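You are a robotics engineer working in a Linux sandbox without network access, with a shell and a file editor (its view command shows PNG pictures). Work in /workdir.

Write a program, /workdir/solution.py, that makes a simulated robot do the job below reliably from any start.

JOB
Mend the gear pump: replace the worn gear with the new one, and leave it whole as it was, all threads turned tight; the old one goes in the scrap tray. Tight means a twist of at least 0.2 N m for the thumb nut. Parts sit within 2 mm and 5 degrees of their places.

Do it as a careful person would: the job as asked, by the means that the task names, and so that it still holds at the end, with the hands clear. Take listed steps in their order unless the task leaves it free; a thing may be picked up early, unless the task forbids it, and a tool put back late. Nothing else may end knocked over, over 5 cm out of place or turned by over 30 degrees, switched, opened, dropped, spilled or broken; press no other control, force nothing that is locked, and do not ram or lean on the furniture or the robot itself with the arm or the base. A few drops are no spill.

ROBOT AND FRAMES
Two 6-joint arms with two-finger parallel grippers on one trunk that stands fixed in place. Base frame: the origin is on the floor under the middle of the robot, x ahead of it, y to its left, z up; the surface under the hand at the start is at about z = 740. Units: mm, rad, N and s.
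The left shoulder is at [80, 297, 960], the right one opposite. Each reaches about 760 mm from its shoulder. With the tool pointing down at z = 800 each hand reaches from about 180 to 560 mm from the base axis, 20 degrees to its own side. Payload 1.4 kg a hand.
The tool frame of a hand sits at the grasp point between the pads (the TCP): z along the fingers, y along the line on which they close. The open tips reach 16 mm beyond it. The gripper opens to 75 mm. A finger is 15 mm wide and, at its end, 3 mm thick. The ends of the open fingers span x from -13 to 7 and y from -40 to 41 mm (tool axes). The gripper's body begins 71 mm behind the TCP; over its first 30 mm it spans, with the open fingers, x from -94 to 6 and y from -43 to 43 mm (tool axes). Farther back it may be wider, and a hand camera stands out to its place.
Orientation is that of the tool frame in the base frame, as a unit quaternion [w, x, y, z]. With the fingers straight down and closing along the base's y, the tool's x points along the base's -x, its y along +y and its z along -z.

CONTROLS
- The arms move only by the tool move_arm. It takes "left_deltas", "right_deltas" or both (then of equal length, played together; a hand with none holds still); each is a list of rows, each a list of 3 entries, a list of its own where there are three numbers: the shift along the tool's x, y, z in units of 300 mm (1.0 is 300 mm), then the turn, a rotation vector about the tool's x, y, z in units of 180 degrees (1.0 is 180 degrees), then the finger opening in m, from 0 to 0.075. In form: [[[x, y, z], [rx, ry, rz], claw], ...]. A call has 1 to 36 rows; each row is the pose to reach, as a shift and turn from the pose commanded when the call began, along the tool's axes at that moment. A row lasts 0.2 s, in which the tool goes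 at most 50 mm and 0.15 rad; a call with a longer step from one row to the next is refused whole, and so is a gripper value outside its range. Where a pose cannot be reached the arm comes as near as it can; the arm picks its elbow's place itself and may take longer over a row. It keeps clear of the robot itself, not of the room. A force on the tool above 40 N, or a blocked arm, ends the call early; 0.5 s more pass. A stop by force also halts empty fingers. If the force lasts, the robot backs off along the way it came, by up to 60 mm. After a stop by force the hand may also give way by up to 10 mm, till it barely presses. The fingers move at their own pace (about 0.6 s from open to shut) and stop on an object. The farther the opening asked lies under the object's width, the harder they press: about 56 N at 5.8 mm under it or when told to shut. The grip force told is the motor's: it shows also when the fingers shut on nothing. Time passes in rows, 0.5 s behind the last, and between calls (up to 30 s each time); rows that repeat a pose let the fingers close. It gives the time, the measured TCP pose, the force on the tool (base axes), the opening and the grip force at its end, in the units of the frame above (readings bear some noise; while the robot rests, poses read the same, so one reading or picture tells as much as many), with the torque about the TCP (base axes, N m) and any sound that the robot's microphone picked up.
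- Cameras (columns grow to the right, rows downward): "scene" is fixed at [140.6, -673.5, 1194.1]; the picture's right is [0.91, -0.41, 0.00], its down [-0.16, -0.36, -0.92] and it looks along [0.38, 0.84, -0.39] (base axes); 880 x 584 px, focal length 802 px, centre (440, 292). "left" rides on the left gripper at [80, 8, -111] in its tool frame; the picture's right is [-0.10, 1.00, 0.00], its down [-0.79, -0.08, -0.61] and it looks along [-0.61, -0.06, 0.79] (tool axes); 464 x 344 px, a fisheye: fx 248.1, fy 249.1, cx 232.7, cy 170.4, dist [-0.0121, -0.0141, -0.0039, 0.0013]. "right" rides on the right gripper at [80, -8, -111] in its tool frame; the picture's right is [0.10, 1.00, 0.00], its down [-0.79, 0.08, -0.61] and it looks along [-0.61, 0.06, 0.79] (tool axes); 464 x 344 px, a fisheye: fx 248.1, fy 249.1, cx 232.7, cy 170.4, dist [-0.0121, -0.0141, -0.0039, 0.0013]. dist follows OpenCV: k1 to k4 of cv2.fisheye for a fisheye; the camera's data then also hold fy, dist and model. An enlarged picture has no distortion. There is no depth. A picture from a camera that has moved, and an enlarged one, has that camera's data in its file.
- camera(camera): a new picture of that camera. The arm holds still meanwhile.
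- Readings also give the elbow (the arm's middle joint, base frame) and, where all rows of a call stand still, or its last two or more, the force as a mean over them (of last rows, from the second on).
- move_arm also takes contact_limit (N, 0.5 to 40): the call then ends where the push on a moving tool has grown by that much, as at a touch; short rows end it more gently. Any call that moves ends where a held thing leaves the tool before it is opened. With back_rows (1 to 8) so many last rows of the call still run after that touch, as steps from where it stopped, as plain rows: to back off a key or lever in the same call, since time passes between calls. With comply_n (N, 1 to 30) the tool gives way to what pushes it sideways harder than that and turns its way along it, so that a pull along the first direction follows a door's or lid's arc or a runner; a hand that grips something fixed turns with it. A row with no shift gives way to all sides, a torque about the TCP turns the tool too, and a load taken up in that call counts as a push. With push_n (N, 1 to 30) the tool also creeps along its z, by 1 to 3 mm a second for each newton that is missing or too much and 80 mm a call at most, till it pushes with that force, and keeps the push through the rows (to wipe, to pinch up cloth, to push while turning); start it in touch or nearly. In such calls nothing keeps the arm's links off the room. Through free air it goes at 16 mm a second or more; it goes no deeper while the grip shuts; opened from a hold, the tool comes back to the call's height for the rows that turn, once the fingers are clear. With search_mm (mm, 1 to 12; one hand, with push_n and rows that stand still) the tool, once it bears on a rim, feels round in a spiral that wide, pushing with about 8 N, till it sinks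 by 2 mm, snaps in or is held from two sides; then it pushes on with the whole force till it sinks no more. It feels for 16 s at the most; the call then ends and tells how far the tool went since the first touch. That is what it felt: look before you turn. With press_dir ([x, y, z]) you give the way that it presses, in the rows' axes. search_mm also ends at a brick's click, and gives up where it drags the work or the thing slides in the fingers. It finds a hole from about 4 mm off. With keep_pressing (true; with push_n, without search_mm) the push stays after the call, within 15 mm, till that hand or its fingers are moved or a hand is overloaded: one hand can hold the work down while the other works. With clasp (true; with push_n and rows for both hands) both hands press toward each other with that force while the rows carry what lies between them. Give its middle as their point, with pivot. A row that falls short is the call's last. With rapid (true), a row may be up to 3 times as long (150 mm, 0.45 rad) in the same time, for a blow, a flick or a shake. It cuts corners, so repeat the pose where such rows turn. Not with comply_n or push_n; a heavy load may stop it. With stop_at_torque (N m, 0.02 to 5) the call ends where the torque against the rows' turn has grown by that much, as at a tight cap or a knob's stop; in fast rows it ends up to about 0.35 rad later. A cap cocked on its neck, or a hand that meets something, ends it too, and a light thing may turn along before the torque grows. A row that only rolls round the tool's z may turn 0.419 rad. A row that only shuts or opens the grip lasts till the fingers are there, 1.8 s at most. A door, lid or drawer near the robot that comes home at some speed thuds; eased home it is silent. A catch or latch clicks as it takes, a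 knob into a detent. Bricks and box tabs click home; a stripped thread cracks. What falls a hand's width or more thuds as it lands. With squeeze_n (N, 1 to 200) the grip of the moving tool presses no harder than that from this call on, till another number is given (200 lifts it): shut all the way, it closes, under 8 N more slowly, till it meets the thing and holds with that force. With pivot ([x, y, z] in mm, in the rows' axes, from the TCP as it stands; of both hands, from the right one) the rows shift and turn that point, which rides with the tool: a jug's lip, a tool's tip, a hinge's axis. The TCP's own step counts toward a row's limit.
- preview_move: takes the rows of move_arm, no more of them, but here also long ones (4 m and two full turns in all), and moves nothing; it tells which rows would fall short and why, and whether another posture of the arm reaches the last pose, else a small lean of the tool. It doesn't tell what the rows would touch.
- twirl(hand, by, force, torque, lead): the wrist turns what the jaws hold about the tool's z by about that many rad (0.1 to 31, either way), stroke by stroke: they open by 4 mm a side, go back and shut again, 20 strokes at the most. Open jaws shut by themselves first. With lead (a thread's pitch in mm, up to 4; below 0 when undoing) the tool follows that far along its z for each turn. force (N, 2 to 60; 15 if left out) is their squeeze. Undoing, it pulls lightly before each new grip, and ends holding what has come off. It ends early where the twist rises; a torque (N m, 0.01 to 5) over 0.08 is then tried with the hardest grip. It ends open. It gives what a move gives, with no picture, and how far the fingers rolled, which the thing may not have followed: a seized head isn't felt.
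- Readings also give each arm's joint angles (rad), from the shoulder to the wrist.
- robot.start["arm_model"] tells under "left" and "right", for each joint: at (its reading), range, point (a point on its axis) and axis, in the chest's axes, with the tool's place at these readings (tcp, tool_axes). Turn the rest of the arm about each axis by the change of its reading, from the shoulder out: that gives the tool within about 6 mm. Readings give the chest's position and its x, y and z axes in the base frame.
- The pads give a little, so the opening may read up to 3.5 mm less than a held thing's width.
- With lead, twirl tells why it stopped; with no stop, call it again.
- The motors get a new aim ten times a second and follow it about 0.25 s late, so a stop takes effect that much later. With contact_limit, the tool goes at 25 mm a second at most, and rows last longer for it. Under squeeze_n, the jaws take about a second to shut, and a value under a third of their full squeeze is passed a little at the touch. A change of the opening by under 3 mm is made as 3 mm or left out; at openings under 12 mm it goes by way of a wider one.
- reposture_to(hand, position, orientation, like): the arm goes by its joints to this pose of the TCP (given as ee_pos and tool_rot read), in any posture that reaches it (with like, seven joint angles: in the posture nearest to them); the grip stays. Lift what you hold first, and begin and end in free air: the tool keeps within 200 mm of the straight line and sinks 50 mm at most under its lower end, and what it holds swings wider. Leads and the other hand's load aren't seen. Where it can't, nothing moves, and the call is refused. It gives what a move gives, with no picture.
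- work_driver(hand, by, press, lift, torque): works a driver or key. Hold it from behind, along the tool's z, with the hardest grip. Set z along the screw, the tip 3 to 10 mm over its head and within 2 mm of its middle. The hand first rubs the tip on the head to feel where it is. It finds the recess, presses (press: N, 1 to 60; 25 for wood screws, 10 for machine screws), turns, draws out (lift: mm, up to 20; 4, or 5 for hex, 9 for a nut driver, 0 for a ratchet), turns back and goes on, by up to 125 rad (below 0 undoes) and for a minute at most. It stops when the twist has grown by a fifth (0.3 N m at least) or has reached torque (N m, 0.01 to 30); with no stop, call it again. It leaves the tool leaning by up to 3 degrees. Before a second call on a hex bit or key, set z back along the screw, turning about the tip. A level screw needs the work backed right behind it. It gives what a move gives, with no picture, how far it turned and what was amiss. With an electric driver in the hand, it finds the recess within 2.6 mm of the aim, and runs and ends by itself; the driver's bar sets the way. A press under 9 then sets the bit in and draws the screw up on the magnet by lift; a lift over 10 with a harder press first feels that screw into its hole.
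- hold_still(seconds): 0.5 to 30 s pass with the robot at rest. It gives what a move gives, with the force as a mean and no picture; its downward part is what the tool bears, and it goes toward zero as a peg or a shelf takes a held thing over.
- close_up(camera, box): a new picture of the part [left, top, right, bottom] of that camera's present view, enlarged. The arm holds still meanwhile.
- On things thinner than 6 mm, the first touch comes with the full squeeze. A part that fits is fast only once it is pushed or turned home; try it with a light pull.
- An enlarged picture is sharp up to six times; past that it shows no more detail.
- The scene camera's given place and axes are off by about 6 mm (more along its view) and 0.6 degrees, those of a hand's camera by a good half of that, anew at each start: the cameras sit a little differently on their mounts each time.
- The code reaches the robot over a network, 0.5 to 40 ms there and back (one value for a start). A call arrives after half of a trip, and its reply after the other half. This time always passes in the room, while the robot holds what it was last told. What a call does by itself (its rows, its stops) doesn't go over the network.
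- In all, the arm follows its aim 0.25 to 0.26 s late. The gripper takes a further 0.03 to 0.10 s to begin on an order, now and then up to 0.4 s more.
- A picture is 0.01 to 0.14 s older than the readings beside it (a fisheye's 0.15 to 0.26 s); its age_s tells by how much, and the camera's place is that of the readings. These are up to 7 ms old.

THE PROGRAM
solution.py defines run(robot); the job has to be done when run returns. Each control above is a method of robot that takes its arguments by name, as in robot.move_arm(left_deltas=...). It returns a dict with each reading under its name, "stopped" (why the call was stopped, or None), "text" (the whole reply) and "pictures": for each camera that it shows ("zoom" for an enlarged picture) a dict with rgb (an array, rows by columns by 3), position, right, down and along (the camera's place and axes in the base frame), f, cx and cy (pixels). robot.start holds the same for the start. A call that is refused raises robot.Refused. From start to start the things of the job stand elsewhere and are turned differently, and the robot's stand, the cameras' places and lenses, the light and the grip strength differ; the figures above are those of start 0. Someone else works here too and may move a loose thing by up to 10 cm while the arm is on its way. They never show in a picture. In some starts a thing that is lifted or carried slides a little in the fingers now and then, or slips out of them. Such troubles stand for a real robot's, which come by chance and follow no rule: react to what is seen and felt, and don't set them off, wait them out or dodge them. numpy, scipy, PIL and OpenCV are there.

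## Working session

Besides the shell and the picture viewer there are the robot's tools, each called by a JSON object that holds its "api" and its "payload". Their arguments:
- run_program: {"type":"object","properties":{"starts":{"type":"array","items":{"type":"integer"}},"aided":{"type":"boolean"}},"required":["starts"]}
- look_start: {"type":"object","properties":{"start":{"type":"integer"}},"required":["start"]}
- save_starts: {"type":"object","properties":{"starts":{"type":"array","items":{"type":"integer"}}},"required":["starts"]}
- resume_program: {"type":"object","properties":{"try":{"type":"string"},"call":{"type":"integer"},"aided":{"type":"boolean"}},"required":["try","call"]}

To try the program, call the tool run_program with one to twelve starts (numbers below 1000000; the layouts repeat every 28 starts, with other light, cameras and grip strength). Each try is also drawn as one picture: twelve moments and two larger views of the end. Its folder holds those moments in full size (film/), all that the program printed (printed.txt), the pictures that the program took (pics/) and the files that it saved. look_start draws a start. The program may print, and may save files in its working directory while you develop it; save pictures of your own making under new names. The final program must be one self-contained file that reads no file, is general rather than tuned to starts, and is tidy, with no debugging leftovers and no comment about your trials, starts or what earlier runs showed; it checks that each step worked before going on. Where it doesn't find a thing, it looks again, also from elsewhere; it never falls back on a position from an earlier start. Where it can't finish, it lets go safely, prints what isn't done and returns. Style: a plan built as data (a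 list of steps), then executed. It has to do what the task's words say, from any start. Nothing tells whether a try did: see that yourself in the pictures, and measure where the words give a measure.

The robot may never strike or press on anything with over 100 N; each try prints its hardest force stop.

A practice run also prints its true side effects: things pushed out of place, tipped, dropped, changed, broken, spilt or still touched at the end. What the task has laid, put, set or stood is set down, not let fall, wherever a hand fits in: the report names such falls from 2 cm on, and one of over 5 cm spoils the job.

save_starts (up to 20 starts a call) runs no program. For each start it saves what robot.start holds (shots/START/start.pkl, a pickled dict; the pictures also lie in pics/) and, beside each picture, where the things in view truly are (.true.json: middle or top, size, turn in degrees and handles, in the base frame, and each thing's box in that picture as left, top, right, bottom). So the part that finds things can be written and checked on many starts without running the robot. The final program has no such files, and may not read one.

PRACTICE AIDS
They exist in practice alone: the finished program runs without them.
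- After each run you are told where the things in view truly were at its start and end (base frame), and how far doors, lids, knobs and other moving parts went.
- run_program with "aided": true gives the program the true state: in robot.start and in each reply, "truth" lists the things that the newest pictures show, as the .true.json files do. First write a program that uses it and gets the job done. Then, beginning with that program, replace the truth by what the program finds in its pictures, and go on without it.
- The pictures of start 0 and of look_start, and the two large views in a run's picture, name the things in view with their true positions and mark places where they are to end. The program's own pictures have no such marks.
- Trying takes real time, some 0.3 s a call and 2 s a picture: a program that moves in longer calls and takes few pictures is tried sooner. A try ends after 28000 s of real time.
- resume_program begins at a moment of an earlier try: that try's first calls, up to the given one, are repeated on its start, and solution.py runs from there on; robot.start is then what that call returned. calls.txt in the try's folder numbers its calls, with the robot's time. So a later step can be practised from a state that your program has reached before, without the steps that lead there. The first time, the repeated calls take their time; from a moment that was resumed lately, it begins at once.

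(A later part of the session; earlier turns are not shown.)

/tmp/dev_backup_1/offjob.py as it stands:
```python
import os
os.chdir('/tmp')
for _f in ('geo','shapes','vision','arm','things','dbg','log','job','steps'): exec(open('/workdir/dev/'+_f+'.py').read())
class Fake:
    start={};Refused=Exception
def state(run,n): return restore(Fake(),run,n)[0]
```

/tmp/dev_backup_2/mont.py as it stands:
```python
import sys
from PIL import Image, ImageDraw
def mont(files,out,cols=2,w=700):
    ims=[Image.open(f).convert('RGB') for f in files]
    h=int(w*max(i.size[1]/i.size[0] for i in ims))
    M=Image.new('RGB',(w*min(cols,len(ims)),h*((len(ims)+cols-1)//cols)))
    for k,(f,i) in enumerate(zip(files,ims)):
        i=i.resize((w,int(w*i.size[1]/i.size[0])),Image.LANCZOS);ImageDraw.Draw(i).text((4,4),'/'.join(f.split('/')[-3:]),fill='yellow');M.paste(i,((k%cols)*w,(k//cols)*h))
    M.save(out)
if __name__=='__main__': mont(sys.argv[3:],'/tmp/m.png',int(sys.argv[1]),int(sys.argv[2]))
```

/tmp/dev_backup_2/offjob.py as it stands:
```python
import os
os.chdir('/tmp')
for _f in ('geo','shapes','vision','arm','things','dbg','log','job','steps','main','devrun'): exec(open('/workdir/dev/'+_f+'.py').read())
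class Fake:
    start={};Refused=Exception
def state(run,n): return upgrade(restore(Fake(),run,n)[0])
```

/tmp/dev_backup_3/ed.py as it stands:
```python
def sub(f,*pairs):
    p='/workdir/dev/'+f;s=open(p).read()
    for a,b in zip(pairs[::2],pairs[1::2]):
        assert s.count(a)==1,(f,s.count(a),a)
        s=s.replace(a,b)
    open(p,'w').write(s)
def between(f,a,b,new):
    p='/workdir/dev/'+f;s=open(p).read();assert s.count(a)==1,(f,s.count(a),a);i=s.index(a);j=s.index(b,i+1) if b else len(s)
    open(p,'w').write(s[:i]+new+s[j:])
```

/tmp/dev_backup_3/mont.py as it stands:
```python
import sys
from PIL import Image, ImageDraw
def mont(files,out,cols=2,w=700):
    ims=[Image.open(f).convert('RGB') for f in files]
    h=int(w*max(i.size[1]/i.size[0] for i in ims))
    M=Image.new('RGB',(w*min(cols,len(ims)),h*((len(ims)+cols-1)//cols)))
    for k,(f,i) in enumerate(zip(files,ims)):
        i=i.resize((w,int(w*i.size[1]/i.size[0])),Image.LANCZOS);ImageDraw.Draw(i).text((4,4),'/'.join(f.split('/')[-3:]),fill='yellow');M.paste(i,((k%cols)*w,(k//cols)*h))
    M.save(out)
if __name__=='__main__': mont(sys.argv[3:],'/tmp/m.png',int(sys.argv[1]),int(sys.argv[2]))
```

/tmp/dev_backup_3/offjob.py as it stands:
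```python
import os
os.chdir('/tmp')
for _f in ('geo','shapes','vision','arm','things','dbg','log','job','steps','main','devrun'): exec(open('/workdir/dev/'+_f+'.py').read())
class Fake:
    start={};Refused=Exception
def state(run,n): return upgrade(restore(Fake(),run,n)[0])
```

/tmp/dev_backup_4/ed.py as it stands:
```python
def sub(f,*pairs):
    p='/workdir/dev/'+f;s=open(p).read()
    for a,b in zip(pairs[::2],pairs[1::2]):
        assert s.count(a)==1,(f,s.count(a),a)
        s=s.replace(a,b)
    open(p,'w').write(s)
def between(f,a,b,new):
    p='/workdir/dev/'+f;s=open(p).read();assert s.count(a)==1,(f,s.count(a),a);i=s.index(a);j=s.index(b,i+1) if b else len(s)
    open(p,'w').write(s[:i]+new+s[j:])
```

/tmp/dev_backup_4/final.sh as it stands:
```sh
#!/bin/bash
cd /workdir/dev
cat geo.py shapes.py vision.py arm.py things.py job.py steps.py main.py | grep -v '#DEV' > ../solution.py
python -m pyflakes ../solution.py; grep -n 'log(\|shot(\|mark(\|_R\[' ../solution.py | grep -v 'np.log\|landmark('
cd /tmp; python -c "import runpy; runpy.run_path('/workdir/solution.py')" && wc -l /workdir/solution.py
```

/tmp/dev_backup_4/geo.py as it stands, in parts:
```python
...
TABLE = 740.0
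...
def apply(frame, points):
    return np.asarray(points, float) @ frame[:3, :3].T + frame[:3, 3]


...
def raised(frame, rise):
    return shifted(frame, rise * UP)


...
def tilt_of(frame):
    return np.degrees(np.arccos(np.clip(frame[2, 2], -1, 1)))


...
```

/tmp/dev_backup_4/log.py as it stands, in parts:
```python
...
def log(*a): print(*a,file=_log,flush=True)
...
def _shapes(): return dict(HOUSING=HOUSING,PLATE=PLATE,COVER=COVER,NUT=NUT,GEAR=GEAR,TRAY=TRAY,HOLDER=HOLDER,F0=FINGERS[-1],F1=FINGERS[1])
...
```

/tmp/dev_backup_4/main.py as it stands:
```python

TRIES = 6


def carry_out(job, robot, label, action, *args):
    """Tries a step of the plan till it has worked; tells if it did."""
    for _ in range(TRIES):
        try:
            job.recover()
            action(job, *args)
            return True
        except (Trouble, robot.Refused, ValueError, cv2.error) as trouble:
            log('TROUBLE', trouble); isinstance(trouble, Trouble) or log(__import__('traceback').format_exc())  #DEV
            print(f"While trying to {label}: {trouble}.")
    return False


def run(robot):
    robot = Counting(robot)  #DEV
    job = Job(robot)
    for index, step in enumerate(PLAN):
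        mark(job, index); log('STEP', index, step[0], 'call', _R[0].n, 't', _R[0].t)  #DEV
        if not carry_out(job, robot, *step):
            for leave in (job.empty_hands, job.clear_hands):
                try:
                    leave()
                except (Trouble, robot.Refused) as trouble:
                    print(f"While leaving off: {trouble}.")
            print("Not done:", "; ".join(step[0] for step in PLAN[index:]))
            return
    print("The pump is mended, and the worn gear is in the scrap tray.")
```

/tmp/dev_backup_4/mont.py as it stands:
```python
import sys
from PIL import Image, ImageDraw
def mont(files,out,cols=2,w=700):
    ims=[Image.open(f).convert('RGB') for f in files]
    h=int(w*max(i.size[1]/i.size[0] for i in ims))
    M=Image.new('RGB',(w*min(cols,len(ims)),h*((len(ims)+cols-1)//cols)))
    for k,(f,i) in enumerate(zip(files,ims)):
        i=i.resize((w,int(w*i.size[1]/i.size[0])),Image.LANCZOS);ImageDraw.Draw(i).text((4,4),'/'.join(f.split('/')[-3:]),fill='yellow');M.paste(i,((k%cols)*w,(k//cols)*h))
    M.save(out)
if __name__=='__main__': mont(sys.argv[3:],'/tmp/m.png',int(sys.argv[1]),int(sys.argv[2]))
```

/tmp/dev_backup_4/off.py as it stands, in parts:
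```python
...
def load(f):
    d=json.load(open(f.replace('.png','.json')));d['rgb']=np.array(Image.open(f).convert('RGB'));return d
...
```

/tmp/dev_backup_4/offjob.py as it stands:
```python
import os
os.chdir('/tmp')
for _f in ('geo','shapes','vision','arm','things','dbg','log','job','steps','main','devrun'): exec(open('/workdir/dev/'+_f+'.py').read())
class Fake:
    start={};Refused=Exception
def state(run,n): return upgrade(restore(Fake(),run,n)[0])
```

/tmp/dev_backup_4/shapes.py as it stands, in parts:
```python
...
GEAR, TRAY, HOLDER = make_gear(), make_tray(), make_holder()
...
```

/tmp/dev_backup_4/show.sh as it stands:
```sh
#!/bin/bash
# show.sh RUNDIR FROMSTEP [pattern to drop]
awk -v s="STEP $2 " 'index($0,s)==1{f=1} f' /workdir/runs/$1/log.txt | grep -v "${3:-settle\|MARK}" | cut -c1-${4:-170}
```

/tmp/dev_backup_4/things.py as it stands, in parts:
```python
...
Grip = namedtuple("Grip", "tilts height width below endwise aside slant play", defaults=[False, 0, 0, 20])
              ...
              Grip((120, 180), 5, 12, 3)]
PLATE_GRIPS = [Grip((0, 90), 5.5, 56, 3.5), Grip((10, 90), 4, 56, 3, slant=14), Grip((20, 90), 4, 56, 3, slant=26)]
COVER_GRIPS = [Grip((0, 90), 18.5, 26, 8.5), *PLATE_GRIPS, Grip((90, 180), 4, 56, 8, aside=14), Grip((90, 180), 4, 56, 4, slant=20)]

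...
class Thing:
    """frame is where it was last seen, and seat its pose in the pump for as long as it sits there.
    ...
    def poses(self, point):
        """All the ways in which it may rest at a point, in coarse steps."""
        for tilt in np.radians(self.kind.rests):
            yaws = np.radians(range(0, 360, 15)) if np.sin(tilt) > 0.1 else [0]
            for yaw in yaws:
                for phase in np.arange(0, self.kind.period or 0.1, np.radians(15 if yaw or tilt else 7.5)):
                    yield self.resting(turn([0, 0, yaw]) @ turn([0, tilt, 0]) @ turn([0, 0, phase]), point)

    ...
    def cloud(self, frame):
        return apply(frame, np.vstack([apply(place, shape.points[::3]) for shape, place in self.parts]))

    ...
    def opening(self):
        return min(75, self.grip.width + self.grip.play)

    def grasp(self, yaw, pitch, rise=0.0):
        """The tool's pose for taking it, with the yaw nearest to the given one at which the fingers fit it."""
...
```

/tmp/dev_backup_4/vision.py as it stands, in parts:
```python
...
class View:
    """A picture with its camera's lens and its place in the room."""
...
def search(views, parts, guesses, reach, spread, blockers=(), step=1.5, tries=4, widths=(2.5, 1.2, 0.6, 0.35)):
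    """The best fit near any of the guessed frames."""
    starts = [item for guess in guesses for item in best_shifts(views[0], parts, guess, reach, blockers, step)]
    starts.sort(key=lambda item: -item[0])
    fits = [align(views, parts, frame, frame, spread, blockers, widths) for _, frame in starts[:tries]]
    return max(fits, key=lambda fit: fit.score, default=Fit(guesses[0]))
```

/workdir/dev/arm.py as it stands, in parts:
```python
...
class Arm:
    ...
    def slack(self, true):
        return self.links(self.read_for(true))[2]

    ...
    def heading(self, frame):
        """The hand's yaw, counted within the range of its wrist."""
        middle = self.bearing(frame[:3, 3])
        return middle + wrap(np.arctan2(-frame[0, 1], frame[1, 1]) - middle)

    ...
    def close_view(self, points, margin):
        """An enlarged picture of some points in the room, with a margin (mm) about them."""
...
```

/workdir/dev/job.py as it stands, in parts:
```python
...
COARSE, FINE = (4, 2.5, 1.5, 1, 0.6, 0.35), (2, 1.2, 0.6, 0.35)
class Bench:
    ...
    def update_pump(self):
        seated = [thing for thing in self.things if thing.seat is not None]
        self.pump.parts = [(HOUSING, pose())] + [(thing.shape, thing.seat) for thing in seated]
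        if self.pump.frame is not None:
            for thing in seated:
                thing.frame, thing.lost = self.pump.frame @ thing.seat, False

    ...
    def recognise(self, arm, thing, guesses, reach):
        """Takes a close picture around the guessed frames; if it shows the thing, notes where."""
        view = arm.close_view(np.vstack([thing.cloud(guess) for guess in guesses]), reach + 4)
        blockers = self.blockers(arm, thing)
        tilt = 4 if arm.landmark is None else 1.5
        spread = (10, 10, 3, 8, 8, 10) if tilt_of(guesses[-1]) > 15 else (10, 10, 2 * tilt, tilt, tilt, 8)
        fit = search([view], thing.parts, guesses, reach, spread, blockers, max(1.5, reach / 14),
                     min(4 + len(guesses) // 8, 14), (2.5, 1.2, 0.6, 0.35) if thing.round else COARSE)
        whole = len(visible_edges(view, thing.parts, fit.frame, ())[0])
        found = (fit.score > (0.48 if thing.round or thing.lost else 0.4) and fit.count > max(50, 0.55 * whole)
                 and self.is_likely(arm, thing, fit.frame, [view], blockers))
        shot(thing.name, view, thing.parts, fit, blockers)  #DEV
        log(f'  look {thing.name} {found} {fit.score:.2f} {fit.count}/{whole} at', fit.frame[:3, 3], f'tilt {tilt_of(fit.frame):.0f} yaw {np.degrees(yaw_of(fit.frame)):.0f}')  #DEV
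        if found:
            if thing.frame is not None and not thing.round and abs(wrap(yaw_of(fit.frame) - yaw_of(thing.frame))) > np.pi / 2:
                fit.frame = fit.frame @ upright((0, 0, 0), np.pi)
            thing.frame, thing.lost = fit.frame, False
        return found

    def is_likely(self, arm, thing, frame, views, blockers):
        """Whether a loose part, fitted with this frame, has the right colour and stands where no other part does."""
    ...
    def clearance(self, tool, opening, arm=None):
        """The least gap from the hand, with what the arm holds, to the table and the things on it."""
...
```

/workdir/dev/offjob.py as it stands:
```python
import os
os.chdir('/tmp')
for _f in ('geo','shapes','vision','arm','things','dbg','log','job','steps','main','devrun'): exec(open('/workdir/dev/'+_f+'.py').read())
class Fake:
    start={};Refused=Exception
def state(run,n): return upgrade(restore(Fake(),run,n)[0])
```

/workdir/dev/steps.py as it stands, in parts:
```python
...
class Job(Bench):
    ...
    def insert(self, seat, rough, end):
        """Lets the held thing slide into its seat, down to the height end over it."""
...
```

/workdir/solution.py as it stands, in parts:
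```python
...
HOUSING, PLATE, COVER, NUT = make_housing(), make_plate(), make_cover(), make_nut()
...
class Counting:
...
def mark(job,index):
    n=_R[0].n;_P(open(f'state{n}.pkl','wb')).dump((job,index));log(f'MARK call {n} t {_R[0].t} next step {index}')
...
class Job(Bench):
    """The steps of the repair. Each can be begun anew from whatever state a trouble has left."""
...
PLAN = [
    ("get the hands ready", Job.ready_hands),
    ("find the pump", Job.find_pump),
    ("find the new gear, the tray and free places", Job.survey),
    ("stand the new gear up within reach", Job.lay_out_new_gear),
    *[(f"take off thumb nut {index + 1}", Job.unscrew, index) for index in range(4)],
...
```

View /tmp/m.png

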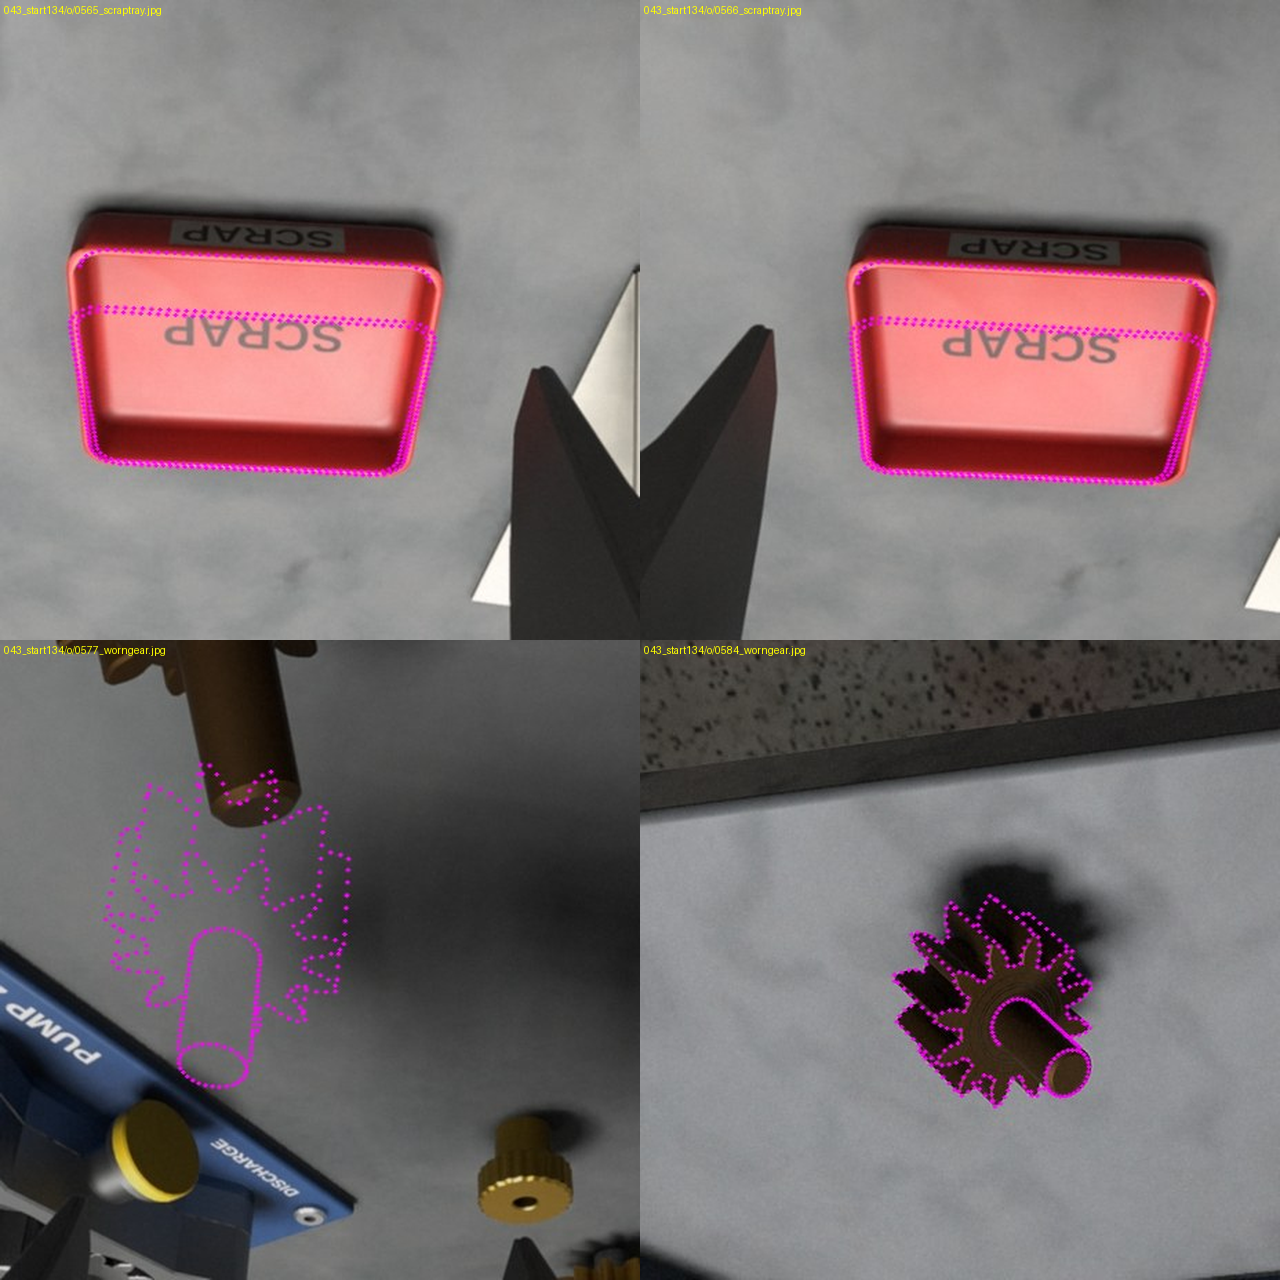

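```bash
cd /workdir/dev; cat > /tmp/t.py <<'EOF'
exec(open('/workdir/dev/offjob.py').read())
import glob,time
def loadp(f):
    d=pickle.load(open(f,'rb'))
    v=View(dict(rgb=cv2.imdecode(d['jpg'],1),f=d['focal'][0],fy=d['focal'][1],cx=d['middle'][0],cy=d['middle'][1],dist=d['dist']),d['place'])
    return v,d,[(_shapes()[n],p) for n,p in d['blockers']]
tray=Thing('scrap tray')
files=['/workdir/runs/043_start134/o/%04d_scraptray.pkl'%n for n in (565,566,589)]
for r in ('042_start135','042_start136','041_start123','032_start114','025_start20','032_start116'):
    l=open(f'/workdir/runs/{r}/log.txt').read();n=int(l.split('STEP 12')[1].split('call')[1].split()[0])
    files.append([f for f in sorted(glob.glob(f'/workdir/runs/{r}/o/*scraptray.pkl')) if int(f.split('/')[-1][:4])>n][0])
for f in files:
    v,d,b=loadp(f);pt=[*apply(d['frame'],TRAY.centre)[:2]-[12,5],TABLE];out=[]
    for zs,tries in (((0,),5),((-16,0,16),8),((-20,-10,0,10,20),11)):
        g=[raised(p,z) for p in tray.poses(pt) for z in zs];t=time.time()
        fit=search([v],tray.parts,g,20+TRAY.radius/5,(10,10,8,4,4,8),b,max(1.5,36/14),min(4+len(g)//8,14),COARSE)
        out.append(f'{len(g)} {fit.score:.2f} {fit.frame[:3,3].round()} {tilt_of(fit.frame):.0f} {time.time()-t:.1f}s')
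    print(f[14:],' | '.join(out))
EOF
python /tmp/t.py
```

```text
043_start134/o/0565_scraptray.pkl 24 0.48 [ 673. -238.  755.] 8 0.5s | 72 0.71 [ 660. -238.  761.] 5 1.2s | 120 0.73 [ 660. -238.  761.] 5 1.8s
043_start134/o/0566_scraptray.pkl 24 0.49 [ 673. -237.  756.] 8 0.6s | 72 0.74 [ 660. -238.  761.] 5 1.4s | 120 0.74 [ 660. -238.  761.] 5 2.3s
043_start134/o/0589_scraptray.pkl 24 0.48 [ 665. -256.  746.] 1 0.5s | 72 0.75 [ 660. -239.  761.] 5 1.3s | 120 0.75 [ 660. -239.  761.] 5 1.9s
042_start135/o/0523_scraptray.pkl 24 0.54 [ 531. -196.  739.] 3 0.5s | 72 0.54 [ 531. -196.  739.] 3 1.2s | 120 0.54 [ 531. -196.  739.] 3 1.8s
042_start136/o/0459_scraptray.pkl 24 0.63 [ 606. -187.  754.] 3 0.5s | 72 0.63 [ 606. -187.  754.] 3 1.2s | 120 0.63 [ 606. -187.  754.] 3 2.0s
041_start123/o/0478_scraptray.pkl 24 0.70 [ 650. -149.  753.] 2 0.6s | 72 0.70 [ 650. -149.  753.] 2 1.5s | 120 0.70 [ 650. -149.  753.] 2 2.2s
032_start114/o/0426_scraptray.pkl 24 0.65 [ 651. -194.  755.] 2 0.5s | 72 0.65 [ 651. -194.  755.] 2 1.3s | 120 0.65 [ 651. -194.  755.] 2 1.9s
025_start20/o/0362_scraptray.pkl 24 0.58 [ 571. -168.  733.] 3 0.6s | 72 0.58 [ 571. -168.  733.] 3 1.3s | 120 0.57 [ 570. -168.  732.] 6 1.9s
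032_start116/o/0751_scraptray.pkl 24 0.68 [ 620. -249.  732.] 6 0.5s | 72 0.68 [ 620. -249.  732.] 6 1.3s | 120 0.68 [ 620. -249.  732.] 6 1.9s
```

```bash
cd /workdir/dev; cat > /tmp/e.py <<'EOF'
import sys; sys.path.insert(0,'/workdir/dev')
from ed import *
sub('job.py','''        view = arm.close_view(np.vstack([thing.cloud(guess) for guess in guesses]), reach + 4)
        blockers = self.blockers(arm, thing)
        tilt = 4 if arm.landmark is None else 1.5
''','''        view = arm.close_view(np.vstack([thing.cloud(guess) for guess in guesses]), reach + 4)
        blockers, tilt = self.blockers(arm, thing), 1.5
        if arm.landmark is None:
            guesses, tilt = [raised(guess, rise) for guess in guesses for rise in (-16, 0, 16)], 4
''')
EOF
python /tmp/e.py; cd ..; dev/show.sh 042_start133 9 "settle\|MARK" 170 | head -40; ls runs/042_start133/o | awk '$0>"0409"' | grep jpg | head -30
```

```text
STEP 9 take off the wear plate call 391 t 871.3
  relay wear plate by left to [580. 348. 740.] 0 cost 1.78 [-89.95  20.  ] (5.5, 56, 3.5, False, 0, 0, 20) goal pitch 20.0
  sight 0.69 653 corr [-1.   0.3  1.3 -0.   0.2  0.1]
  sight 0.64 677 corr [-0.6 -0.8 -0.1  0.1 -0.  -0.1]
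  closed on wear plate w 54.8 F [ 1.6 -0.8  2.3] [0.08 0.08 0.01]
  lifted [-0.8  0.6 11.1 -0.1  0.1 -0. ] [-0.2  0.2 -1.2]
   SLIP wear plate at [533.33 221.54 831.64] since 9.6 from [496.57 132.16 782.  ] call 409
TROUBLE the wear plate slipped out of the fingers
  sight 0.62 625 corr [ 0.1  0.5 -0.1 -0.2  0.1  0. ]
  sight 0.67 578 corr [ 0.1 -1.4  1.2 -0.  -0.5 -0.3]
  sight 0.60 626 corr [ 0.6  1.2 -1.7  0.1  0.3  0.3]
  sight 0.65 522 corr [ 1.3 -1.3  1.1 -0.  -0.4 -0.2]
  fallen wear plate 0.59 1305 at [542.34 215.89 749.24] tilt 6
    colour 0.97 taken False
  sight 0.67 551 corr [-1.8  0.   0.6 -0.2  0.5 -0. ]
  sight 0.72 338 corr [ 1.4  0.2 -1.1  0.  -0.3  0. ]
  sight 0.62 538 corr [-0.2  1.7 -0.6  0.   0.2  0.1]
  sight 0.71 529 corr [ 1.4 -0.3  1.1 -0.1 -0.4 -0.1]
  fallen wear plate 0.69 1380 at [541.69 216.14 749.11] tilt 6
    colour 0.94 taken False
TROUBLE the wear plate lies where it can't be gripped
  sight 0.62 627 corr [-2.3  1.2 -1.5  0.4  0.5 -0. ]
  sight 0.67 578 corr [ 0.1 -1.   0.8  0.  -0.4 -0.1]
  sight 0.60 625 corr [ 0.6  1.3 -1.7  0.1  0.2  0.2]
  sight 0.65 509 corr [ 1.4 -1.2  1.2 -0.3 -0.4 -0.2]
  fallen wear plate 0.59 1305 at [542.32 216.11 749.14] tilt 6
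    colour 0.97 taken False
  sight 0.67 556 corr [-2.2 -0.6  0.2 -0.1  0.6  0. ]
  sight 0.72 339 corr [ 1.5  0.2 -1.  -0.1 -0.3  0. ]
  sight 0.62 535 corr [ 0.   2.  -0.5  0.1  0.2  0.2]
  sight 0.72 526 corr [ 1.4 -0.7  0.8 -0.1 -0.4 -0.2]
  fallen wear plate 0.69 1379 at [541.69 216.04 749.06] tilt 6
    colour 0.94 taken False
TROUBLE the wear plate lies where it can't be gripped
  sight 0.63 627 corr [-1.9  1.5 -1.4  0.4  0.4  0. ]
  sight 0.67 578 corr [-0.3 -1.2  1.1  0.  -0.4 -0.2]
  sight 0.60 624 corr [ 0.6  1.4 -1.5  0.1  0.3  0.3]
  sight 0.64 526 corr [ 1.5 -1.1  0.8 -0.3 -0.3 -0.2]
  fallen wear plate 0.59 1304 at [542.32 216.21 749.07] tilt 6
    colour 0.96 taken False
0414_sight.jpg
0418_sight.jpg
0422_sight.jpg
0427_sight.jpg
0428_fallen0.jpg
0428_fallen1.jpg
0428_fallen2.jpg
0428_fallen3.jpg
0431_sight.jpg
0435_sight.jpg
0439_sight.jpg
0444_sight.jpg
0445_fallen0.jpg
0445_fallen1.jpg
0445_fallen2.jpg
0445_fallen3.jpg
0448_sight.jpg
0452_sight.jpg
0456_sight.jpg
0461_sight.jpg
0462_fallen0.jpg
0462_fallen1.jpg
0462_fallen2.jpg
0462_fallen3.jpg
0465_sight.jpg
0469_sight.jpg
0473_sight.jpg
0478_sight.jpg
0479_fallen0.jpg
0479_fallen1.jpg
```

```bash
cd /workdir/dev; python mont.py 2 600 ../runs/042_start133/o/0445_fallen[0-3].jpg; cat shapes.py
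```

```text
def make_housing():
    shape = Shape((-55, -80, 0), (55, 80, 72), (0, 0, 30))
    base = rounded_box(54.7, 79.7, 2)
    shape.fill(base, 0, 6)
    shape.ring(base, 5.6, 3)
    for x in (-44, 44):
        for y in (-69, 69):
            shape.ring(arc(x, y, 5.2), 8, 2)
    shape.fill(OUTLINE, 6, 42)
    shape.ring(OUTLINE, 41.7, 3)
    for x, y in STUDS:
        shape.rod(x, y, 3, 42, 69.5)
        shape.ring(arc(x, y, 2), 70, 1)
    for x, y in BORES:
        shape.fill(arc(x, y, 22), 22, 42, 0)
        pocket = arc(x, y, 22.1, -54.5, 234.5) if y > 0 else arc(x, y, 22.1, 125.5, 414.5)
        shape.line(np.c_[pocket, np.full(len(pocket), 41.9)], 2.5)
    for z in np.arange(10, 34):
        for side in (-1, 1):
            shape.fill(rounded_box(12, np.sqrt(13 ** 2 - (z - 21.5) ** 2), 1) + [40 * side, 0], z, z + 1.8)
    return shape


def make_plate():
    shape = Shape((-37, -56, 0), (37, 56, 8), (0, 0, 4))
    shape.fill(OUTLINE, 0, 8)
    shape.ring(OUTLINE, 7.7, 2.5)
    shape.ring(OUTLINE, 0.3, 3)
    for (x, y), radius in [(stud, 3.7) for stud in STUDS] + [(bore, 6.4) for bore in BORES]:
        shape.fill(arc(x, y, radius), 0, 8, 0)
        shape.ring(arc(x, y, radius), 7.8, 1.2)
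    return shape


def make_cover():
    shape = Shape((-37, -56, 0), (37, 56, 22), (0, 0, 8))
    boss = rounded_box(12.6, 30.6, 12.6)
    shape.fill(OUTLINE, 0, 8)
    shape.fill(boss, 8, 22)
    shape.ring(OUTLINE, 7.7, 2.5)
    shape.ring(OUTLINE, 0.3, 3)
    shape.ring(boss, 21.7, 2)
    shape.ring(rounded_box(13, 31, 13), 8.1, 2)
    for x, y in STUDS:
        shape.fill(arc(x, y, 3.7), 0, 8, 0)
        shape.ring(arc(x, y, 3.9), 7.8, 1.2)
    for x, y in BORES:
        shape.fill(arc(x, y, 6.2), 0, 16, 0)
        shape.ring(arc(x, y, 6.3), 0.2, 1.2)
    return shape


def make_nut():
    shape = Shape((-13, -13, 0), (13, 13, 24), (0, 0, 18))
    shape.rod(0, 0, 7.5, 0, 15)
    shape.rod(0, 0, 12.7, 15, 24)
    shape.ring(arc(0, 0, 12.5), 23.8, 1.5)
    shape.ring(arc(0, 0, 3.4), 24, 1.0)
    shape.ring(arc(0, 0, 12.7), 15.2, 1.5)
    shape.ring(arc(0, 0, 7.4), 0.3, 1.0)
    return shape


def make_gear():
    shape = Shape((-22, -22, 0), (22, 22, 55), (0, 0, 24))
    shape.fill(TEETH, 11, 31)
    shape.rod(0, 0, 6, 0, 11)
    shape.rod(0, 0, 6, 31, 54)
    for z in (11.1, 30.9):
        shape.ring(TEETH, z, 1.8)
    for z, radius in ((0.5, 5.6), (11, 6), (31, 6), (54.6, 5.6)):
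        shape.ring(arc(0, 0, radius), z, 1.2)
    for x, y in arc(0, 0, 20.9)[::3]:
        shape.line([[x, y, 12], [x, y, 30]], 3)
    return shape


def make_tray():
    shape = Shape((-66, -51, 0), (66, 51, 28), (0, 0, 20))
    outer, inner = rounded_box(64.7, 49.7, 12), rounded_box(62.2, 47.2, 9.5)
    shape.fill(outer, 0, 28)
    shape.fill(inner, 4, 28, 0)
    for outline, z in ((outer, 27.6), (inner, 27.6), (outer, 0.8)):
        shape.ring(outline, z, 3)
    return shape


def make_holder():
    shape = Shape((-96, -26, 0), (96, 26, 18), (0, 0, 12))
    outline = rounded_box(94.8, 24.8, 4)
    shape.fill(outline, 0, 18)
    for z in (0.4, 17.7):
        shape.ring(outline, z, 3)
    for x in (-70, 0, 70):
        shape.ring(arc(x, 0, 7), 18, 2)
    return shape


HOUSING, PLATE, COVER, NUT = make_housing(), make_plate(), make_cover(), make_nut()
GEAR, TRAY, HOLDER = make_gear(), make_tray(), make_holder()


def make_finger(side):
    """The room that a finger fills, in tool axes, with its pad on y = 0."""
    shape = Shape((-95, -27, -72), (9, 27, 18), (-15, 0, -20))
    for z in np.arange(-72, 17):
        back = np.interp(z, [-52, -28, -4, 7, 16], [-94, -40, -21.5, -13.5, -5.5])
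        outer = np.interp(z, [-54, -31, -11.6, 16], [24, 15.8, 7.7, 3]) + 1.5
        shape.fill(np.array([[8.3, -1.5], [8.3, outer], [back, outer], [back, -1.5]]) * [1, side], z, z + 1.8)
    return shape


def make_open_tips():
    """The outline of the wide open fingers as the hand's own camera sees it."""
    shape = Shape((-1, -1, 9), (1, 1, 11), (0, 0, 10))
    for side in (-1, 1):
        for corners, spacing in [([[6.5, 15.8, -31], [6.5, 7.7, -11.6], [6.5, 5.9, -1.3], [6.5, 2.95, 14.8]], 1.2),
                                 ([[6.5, 2.9, 15.1], [6.5, 2.3, 15.9], [6.5, 1.5, 15.9], [6.5, 0, 15]], 0.4),
                                 ([[6.5, 0, 15], [-4, 0, 15.1], [-12, 0, 7.1], [-20, 0, -4]], 1.5)]:
            shape.line((np.array(corners) + [0, 37.5, 0]) * [1, side, 1], spacing)
    return shape


FINGERS, OPEN_TIPS = {side: make_finger(side) for side in (-1, 1)}, make_open_tips()


def fingers(width):
    return [(FINGERS[side], pose([0, side * width / 2, 0])) for side in (-1, 1)]


def box_points(low, high, counts):
    return np.stack(np.meshgrid(*[np.linspace(*ends) for ends in zip(low, high, counts)]), -1).reshape(-1, 3)


PORT_CAPS = [box_points((47 * side, -13, 8), (53 * side, 13, 35), (2, 2, 2)) for side in (-1, 1)]


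@functools.lru_cache(64)
def hand_points(opening):
    """Points on the outside of the hand, in tool axes; those of its body and camera lie a little beyond it."""
    points = [box_points((-98, -52, -100), (12, 52, -50), (6, 6, 2)), box_points((55, -32, -140), (106, 32, -88), (3, 4, 3)),
              box_points((-88, -48, -220), (0, 48, -130), (3, 3, 3))]
    for z in (16, 11.5, 7, 1.5, -4, -10, -16, -22, -28, -40, -52):
        back = np.interp(z, [-52, -28, -4, 7, 16], [-90, -38, -20, -12, -4])
        outer = np.interp(z, [-52, -28, -16, -4, 16], [24, 15, 10, 6.5, 3])
        finger = box_points((back, opening / 2, z), (6.5, opening / 2 + outer, z), (int(3 - back / 10), 2, 1))
        points += [finger, finger * [1, -1, 1]]
    return np.vstack(points)
```

View /tmp/m.png

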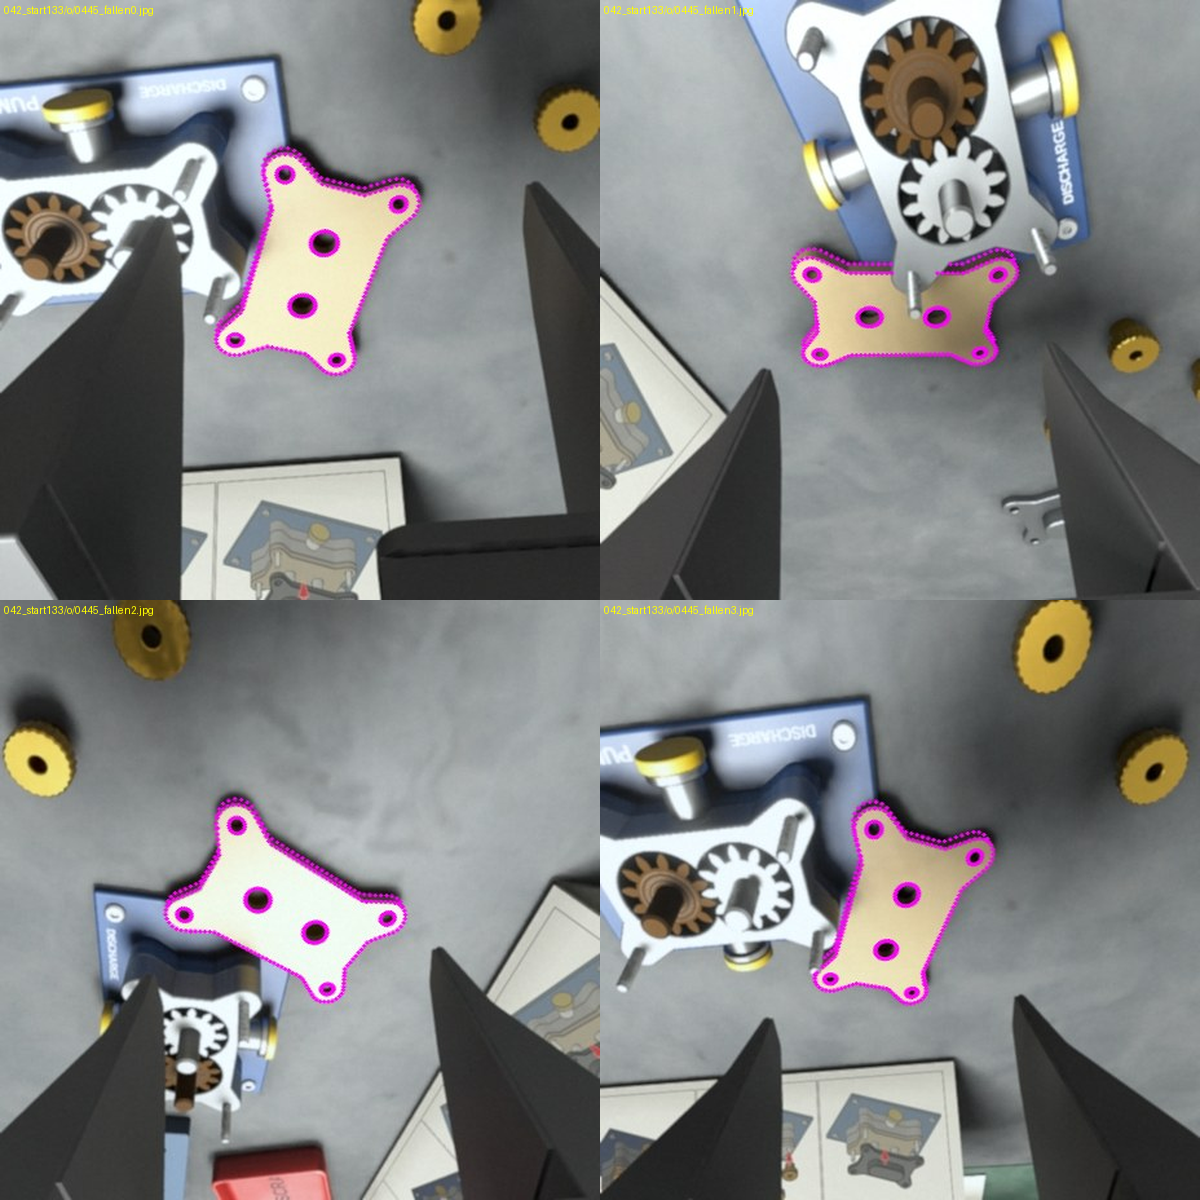

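```bash
cd /workdir/dev; cat > /tmp/t.py <<'EOF'
exec(open('/workdir/dev/offjob.py').read())
job=state('042_start133',391)
d=pickle.load(open('/workdir/runs/042_start133/o/0445_fallen0.pkl','rb'))
p=job.plate;p.seat=None;job.update_pump();p.frame=d['frame'];p.astray=True
arm=job.left
for aside in (0,-14,14,-22,22,-28,28):
  for play in (20,9):
    p.grip=Grip((0,90),5.5,56,3.5,aside=aside,play=play);res=[]
    for pitch in np.radians(range(-35,50,5)):
        for yaw in (0,np.pi):
            t=p.grasp(yaw,pitch);sl=min(arm.slack(t),arm.slack(raised(t,35)))
            if sl>3: res.append((round(job.clearance(t,p.opening()),1),round(np.degrees(arm.heading(t))),round(np.degrees(pitch)),round(sl)))
    print(aside,play,sorted(res)[::-1][:3])
EOF
python /tmp/t.py; sed -n '/^OUTLINE/,+3p;/^def .*outline/,+14p' geo.py shapes.py | head -30; grep -n "OUTLINE\|STUDS =" geo.py
```

```text
0 20 [(np.float64(-1.1), -24, 20, 89), (np.float64(-1.1), -24, 10, 45), (np.float64(-1.2), -24, 5, 23)]
0 9 [(np.float64(-1.9), -24, 15, 67), (np.float64(-2.0), -24, 25, 111), (np.float64(-2.0), -24, 5, 23)]
-14 20 [(np.float64(-1.3), -24, 30, 119), (np.float64(-1.5), -24, 5, 10), (np.float64(-1.6), -24, 20, 75)]
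-14 9 [(np.float64(-2.0), -24, 10, 31), (np.float64(-2.2), -24, 20, 75), (np.float64(-2.2), -24, 5, 10)]
14 20 [(np.float64(-0.5), -24, 30, 146), (np.float64(-1.0), -24, 35, 167), (np.float64(-1.1), -24, 10, 58)]
14 9 [(np.float64(0.6), -24, 35, 167), (np.float64(-1.0), -24, 30, 146), (np.float64(-1.9), -24, 5, 37)]
-22 20 [(np.float64(0.7), -24, 10, 24), (np.float64(-1.3), -24, 25, 90), (np.float64(-1.3), -24, 15, 46)]
-22 9 [(np.float64(-0.4), -24, 10, 24), (np.float64(-2.0), -24, 30, 112), (np.float64(-2.3), -24, 20, 68)]
22 20 [(np.float64(1.8), -24, 30, 153), (np.float64(0.5), -24, 25, 131), (np.float64(-0.6), -24, 20, 109)]
22 9 [(np.float64(2.0), -24, 30, 153), (np.float64(1.7), -24, 25, 131), (np.float64(-0.9), -24, 35, 175)]
-28 20 [(np.float64(1.2), -24, 10, 18), (np.float64(0.1), -24, 20, 62), (np.float64(0.0), -24, 15, 40)]
-28 9 [(np.float64(1.1), -24, 10, 18), (np.float64(0.0), -24, 15, 40), (np.float64(-1.9), -24, 20, 62)]
28 20 [(np.float64(1.5), -24, 30, 159), (np.float64(1.5), -24, 25, 137), (np.float64(1.5), -24, 20, 115)]
28 9 [(np.float64(0.5), -24, 25, 137), (np.float64(0.4), -24, 20, 115), (np.float64(0.3), -24, 30, 159)]
OUTLINE = mirrored(np.vstack([[[28.0, 28.5]], arc(27, 46, 9.5, -28, 118), [[10.3, 46.1]]]))
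TOOTH = [(13.8, -2.1), (16, -2.35), (18, -1.95), (20.9, -0.6), (20.9, 0.6), (18, 1.95), (16, 2.35), (13.8, 2.1)]
TEETH = np.vstack([np.array(TOOTH) @ turn([0, 0, k * np.pi / 6])[:2, :2].T for k in range(12)])

170:STUDS = [(-27, -46), (27, -46), (27, 46), (-27, 46)]
173:OUTLINE = mirrored(np.vstack([[[28.0, 28.5]], arc(27, 46, 9.5, -28, 118), [[10.3, 46.1]]]))
```

```bash
cd /workdir/runs; cat 0{23,25,32,41,42}*/log.txt | awk '/look thumb nut True/{print int($5*50)/50}' | sort -n | uniq -c | tr '\n' ';'; echo; grep -h "look thumb nut True 0.[45][0-3,8-9]" 0{23,25,32,41,42}*/log.txt | awk '$5<0.54' | head -40; grep -n -B3 -A12 "look thumb nut True 0.49" 042_start128/log.txt | grep -v settle | cut -c1-150 | head -40
```

```text
      2 0.48;      4 0.52;      2 0.54;      2 0.56;      1 0.6;      2 0.62;      6 0.66;      2 0.68;      6 0.7;     15 0.72;     27 0.74;     26 0.76;     39 0.78;     81 0.8;     92 0.82;     47 0.84;      3 0.86;
  look thumb nut True 0.53 118/119 at [380.23 540.46 749.46] tilt 73 yaw 31
  look thumb nut True 0.52 145/154 at [ 324.01 -150.83  753.62] tilt 94 yaw 1
  look thumb nut True 0.49 116/154 at [721.46   8.96 746.57] tilt 67 yaw -25
  look thumb nut True 0.52 106/167 at [463.7  486.03 752.55] tilt 91 yaw -25
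  look thumb nut True 0.53 103/105 at [ 590.62 -613.22  763.17] tilt 158 yaw -175
  look thumb nut True 0.49 134/148 at [392.49 171.64 752.07] tilt 85 yaw -179
124-    colour 0.02 taken False
125-  look thumb nut False 0.49 166/166 at [698.11  14.26 751.01] tilt 84 yaw 44
126-    colour 0.70 taken False
127:  look thumb nut True 0.49 134/148 at [392.49 171.64 752.07] tilt 85 yaw -179
128-  sight 0.66 1027 corr [-1.1  2.   0.5  0.1  0.4  0.1]
129-  sight 0.60 894 corr [ 0.3 -1.3  1.4 -0.3 -0.1  0.1]
130-  sight 0.67 1041 corr [ 0.5  2.5 -1.7  0.2  0.3  0.1]
131-  sight 0.59 1036 corr [ 1.4 -2.2 -0.3 -0.1 -0.7 -0.1]
132-  fallen thumb nut 0.00 0 at [ 0.  0. 18.] tilt 0
133-MARK call 273 t 441.7 next step 5
134-STEP 5 take off thumb nut 2 call 273 t 441.7
135-sweep [  15.   -131.99   93.01]
136-  sight 0.60 1068 corr [-0.8  0.6 -0.3 -0.1  0.3  0.1]
```

```bash
cd /workdir/dev; cat > /tmp/e.py <<'EOF'
import sys; sys.path.insert(0,'/workdir/dev')
from ed import *
sub('things.py','''Grip((20, 90), 4, 56, 3, slant=26)]
''','''Grip((20, 90), 4, 56, 3, slant=26),
               Grip((0, 90), 5.5, 56, 3.5, aside=22), Grip((0, 90), 5.5, 56, 3.5, aside=-22)]
''')
sub('job.py','''        found = (fit.score > (0.48 if thing.round or thing.lost else 0.4) and fit.count > max(50, 0.55 * whole)
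                 and self.is_likely(arm, thing, fit.frame, [view], blockers))
''','''        least = 0.55 if thing.shape is NUT else 0.48 if thing.round or thing.lost else 0.4
        found = fit.score > least and fit.count > max(50, 0.55 * whole) and self.is_likely(arm, thing, fit.frame, [view], blockers)
''')
between('main.py','def run(robot):',None,'''def leave_off(job, robot):
    for action in (job.empty_hands, job.empty_hands, job.clear_hands):
        try:
            action()
        except (Trouble, robot.Refused) as trouble:
            print(f"While leaving off: {trouble}.")


def run(robot):
    robot = Counting(robot)  #DEV
    job = Job(robot)
    for index, step in enumerate(PLAN):
        mark(job, index); log('STEP', index, step[0], 'call', _R[0].n, 't', _R[0].t)  #DEV
        if not carry_out(job, robot, *step):
            leave_off(job, robot)
            print("Not done:", "; ".join(step[0] for step in PLAN[index:]))
            return
    print("The pump is mended, and the worn gear is in the scrap tray.")
''')
EOF
python /tmp/e.py; ./final.sh; cp -r /workdir/dev /tmp/dev_backup_5; cp ../solution.py /tmp/final_1.py
```

```text
2034 /workdir/solution.py
python3.13: No module named pyflakes
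```

{"api": "run_program", "payload": {"starts": [138,139,140,141]}}

```text
start 138: the program ran to its end; ended at 2031 s after 1035 calls; force stops 0; side effects: none; picture: runs/044_start138/film.png
truly, at the start (base frame, mm): new gear middle [449.0, 104.0, 768.0], turned 80.0 degrees; beige wear plate middle [538.0, 230.0, 786.0], turned -90.0 degrees; pump cover middle [538.0, 230.0, 801.0], turned -90.0 degrees; thumb nut middle [511.0, 276.0, 810.0], turned -90.0 degrees; thumb nut middle [565.0, 276.0, 810.0], turned -90.0 degrees; thumb nut middle [511.0, 184.0, 810.0], turned -90.0 degrees; thumb nut middle [565.0, 184.0, 810.0], turned -90.0 degrees; scrap top [638.0, -150.0, 744.0], turned -90.0 degrees; gear holder middle [518.0, 10.0, 749.0], turned -90.0 degrees
truly, at the end (base frame, mm): new gear middle [538.0, 212.0, 778.0], turned 106.0 degrees; beige wear plate middle [538.0, 230.0, 786.0], turned -90.0 degrees; pump cover middle [538.0, 230.0, 801.0], turned -90.0 degrees; thumb nut middle [511.0, 276.0, 810.0], turned -101.0 degrees; thumb nut middle [565.0, 276.0, 810.0], turned -49.0 degrees; thumb nut middle [511.0, 184.0, 810.0], turned -97.0 degrees; thumb nut middle [565.0, 184.0, 810.0], turned -38.0 degrees; worn gear middle [638.0, -153.0, 772.0], turned -125.0 degrees; scrap top [638.0, -150.0, 744.0], turned -90.0 degrees; green lead middle [459.0, -488.0, 743.0]; green plug middle [577.0, -462.0, 747.0], turned -90.0 degrees; green plug middle [577.0, -514.0, 747.0], turned -90.0 degrees; yellow plug middle [574.0, -566.0, 747.0], turned -90.0 degrees
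The pump is mended, and the worn gear is in the scrap tray.

start 139: the program ran to its end; ended at 1970 s after 969 calls; force stops 0; side effects: none; picture: runs/044_start139/film.png
truly, at the start (base frame, mm): new gear middle [342.0, 123.0, 768.0], turned -56.0 degrees; beige wear plate middle [438.0, 230.0, 786.0], turned -90.0 degrees; pump cover middle [438.0, 230.0, 801.0], turned -90.0 degrees; thumb nut middle [411.0, 276.0, 810.0], turned -90.0 degrees; thumb nut middle [465.0, 276.0, 810.0], turned -90.0 degrees; thumb nut middle [411.0, 184.0, 810.0], turned -90.0 degrees; thumb nut middle [465.0, 184.0, 810.0], turned -90.0 degrees; scrap top [538.0, -150.0, 744.0], turned -90.0 degrees; gear holder middle [418.0, 10.0, 749.0], turned -90.0 degrees; scrap tray middle [538.0, -150.0, 754.0], turned -90.0 degrees; leaflet middle [682.0, 179.0, 873.0], turned -79.0 degrees
truly, at the end (base frame, mm): new gear middle [438.0, 212.0, 778.0], turned -48.0 degrees; beige wear plate middle [438.0, 230.0, 786.0], turned -90.0 degrees; pump cover middle [438.0, 230.0, 801.0], turned -90.0 degrees; thumb nut middle [411.0, 276.0, 810.0], turned -37.0 degrees; thumb nut middle [465.0, 276.0, 810.0], turned -54.0 degrees; thumb nut middle [411.0, 184.0, 810.0], turned -36.0 degrees; thumb nut middle [465.0, 184.0, 810.0], turned -58.0 degrees; worn gear middle [537.0, -152.0, 772.0], turned -134.0 degrees; scrap top [538.0, -150.0, 744.0], turned -90.0 degrees; green lead middle [359.0, -488.0, 743.0]; green plug middle [477.0, -462.0, 747.0], turned -90.0 degrees; green plug middle [477.0, -514.0, 747.0], turned -90.0 degrees; yellow plug middle [474.0, -566.0, 747.0], turned -90.0 degrees; scrap tray middle [538.0, -150.0, 754.0], turned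 -90.0 degrees
The pump is mended, and the worn gear is in the scrap tray.

start 140: the program ran to its end; ended at 1911 s after 971 calls; force stops 0; side effects: none; picture: runs/044_start140/film.png
truly, at the start (base frame, mm): new gear middle [500.0, 56.0, 768.0], turned -120.0 degrees; beige wear plate middle [438.0, 230.0, 786.0], turned -90.0 degrees; pump cover middle [438.0, 230.0, 801.0], turned -90.0 degrees; thumb nut middle [411.0, 276.0, 810.0], turned -90.0 degrees; thumb nut middle [465.0, 276.0, 810.0], turned -90.0 degrees; thumb nut middle [411.0, 184.0, 810.0], turned -90.0 degrees; thumb nut middle [465.0, 184.0, 810.0], turned -90.0 degrees; scrap top [538.0, -150.0, 744.0], turned -90.0 degrees; gear holder middle [418.0, 10.0, 749.0], turned -90.0 degrees; scrap tray middle [538.0, -150.0, 754.0], turned -90.0 degrees; leaflet middle [685.0, 147.0, 873.0], turned -90.0 degrees
truly, at the end (base frame, mm): new gear middle [438.0, 212.0, 778.0], turned -104.0 degrees; beige wear plate middle [438.0, 230.0, 786.0], turned -90.0 degrees; pump cover middle [438.0, 230.0, 801.0], turned -90.0 degrees; thumb nut middle [411.0, 276.0, 810.0], turned -109.0 degrees; thumb nut middle [465.0, 276.0, 810.0], turned -100.0 degrees; thumb nut middle [411.0, 184.0, 810.0], turned -93.0 degrees; thumb nut middle [465.0, 184.0, 810.0], turned -92.0 degrees; worn gear middle [539.0, -152.0, 772.0], turned -136.0 degrees; scrap top [538.0, -150.0, 744.0], turned -90.0 degrees; green lead middle [359.0, -488.0, 743.0]; green plug middle [477.0, -462.0, 747.0], turned -90.0 degrees; green plug middle [477.0, -514.0, 747.0], turned -90.0 degrees; yellow plug middle [474.0, -566.0, 747.0], turned -90.0 degrees; scrap tray middle [538.0,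 -150.0, 754.0], turned -90.0 degrees
The pump is mended, and the worn gear is in the scrap tray.

start 141: the program ran to its end; ended at 1977 s after 1021 calls; force stops 0; side effects: none; picture: runs/044_start141/film.png
truly, at the start (base frame, mm): new gear middle [437.0, 202.0, 768.0], turned -20.0 degrees; beige wear plate middle [538.0, 230.0, 786.0], turned -90.0 degrees; pump cover middle [538.0, 230.0, 801.0], turned -90.0 degrees; thumb nut middle [511.0, 276.0, 810.0], turned -90.0 degrees; thumb nut middle [565.0, 276.0, 810.0], turned -90.0 degrees; thumb nut middle [511.0, 184.0, 810.0], turned -90.0 degrees; thumb nut middle [565.0, 184.0, 810.0], turned -90.0 degrees; scrap top [638.0, -150.0, 744.0], turned -90.0 degrees; gear holder middle [518.0, 10.0, 749.0], turned -90.0 degrees; leaflet middle [722.0, 161.0, 873.0], turned -92.0 degrees; scrap tray middle [638.0, -150.0, 754.0], turned -90.0 degrees
truly, at the end (base frame, mm): new gear middle [538.0, 212.0, 778.0], turned -15.0 degrees; beige wear plate middle [538.0, 230.0, 786.0], turned -90.0 degrees; pump cover middle [538.0, 230.0, 801.0], turned -90.0 degrees; thumb nut middle [511.0, 276.0, 810.0], turned -103.0 degrees; thumb nut middle [565.0, 276.0, 810.0], turned 49.0 degrees; thumb nut middle [511.0, 184.0, 810.0], turned -120.0 degrees; thumb nut middle [565.0, 184.0, 810.0], turned -60.0 degrees; worn gear middle [636.0, -152.0, 772.0], turned -121.0 degrees; scrap top [638.0, -150.0, 744.0], turned -90.0 degrees; green lead middle [459.0, -488.0, 743.0]; green plug middle [577.0, -462.0, 747.0], turned -90.0 degrees; green plug middle [577.0, -514.0, 747.0], turned -90.0 degrees; yellow plug middle [574.0, -566.0, 747.0], turned -90.0 degrees
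The pump is mended, and the worn gear is in the scrap tray.
```

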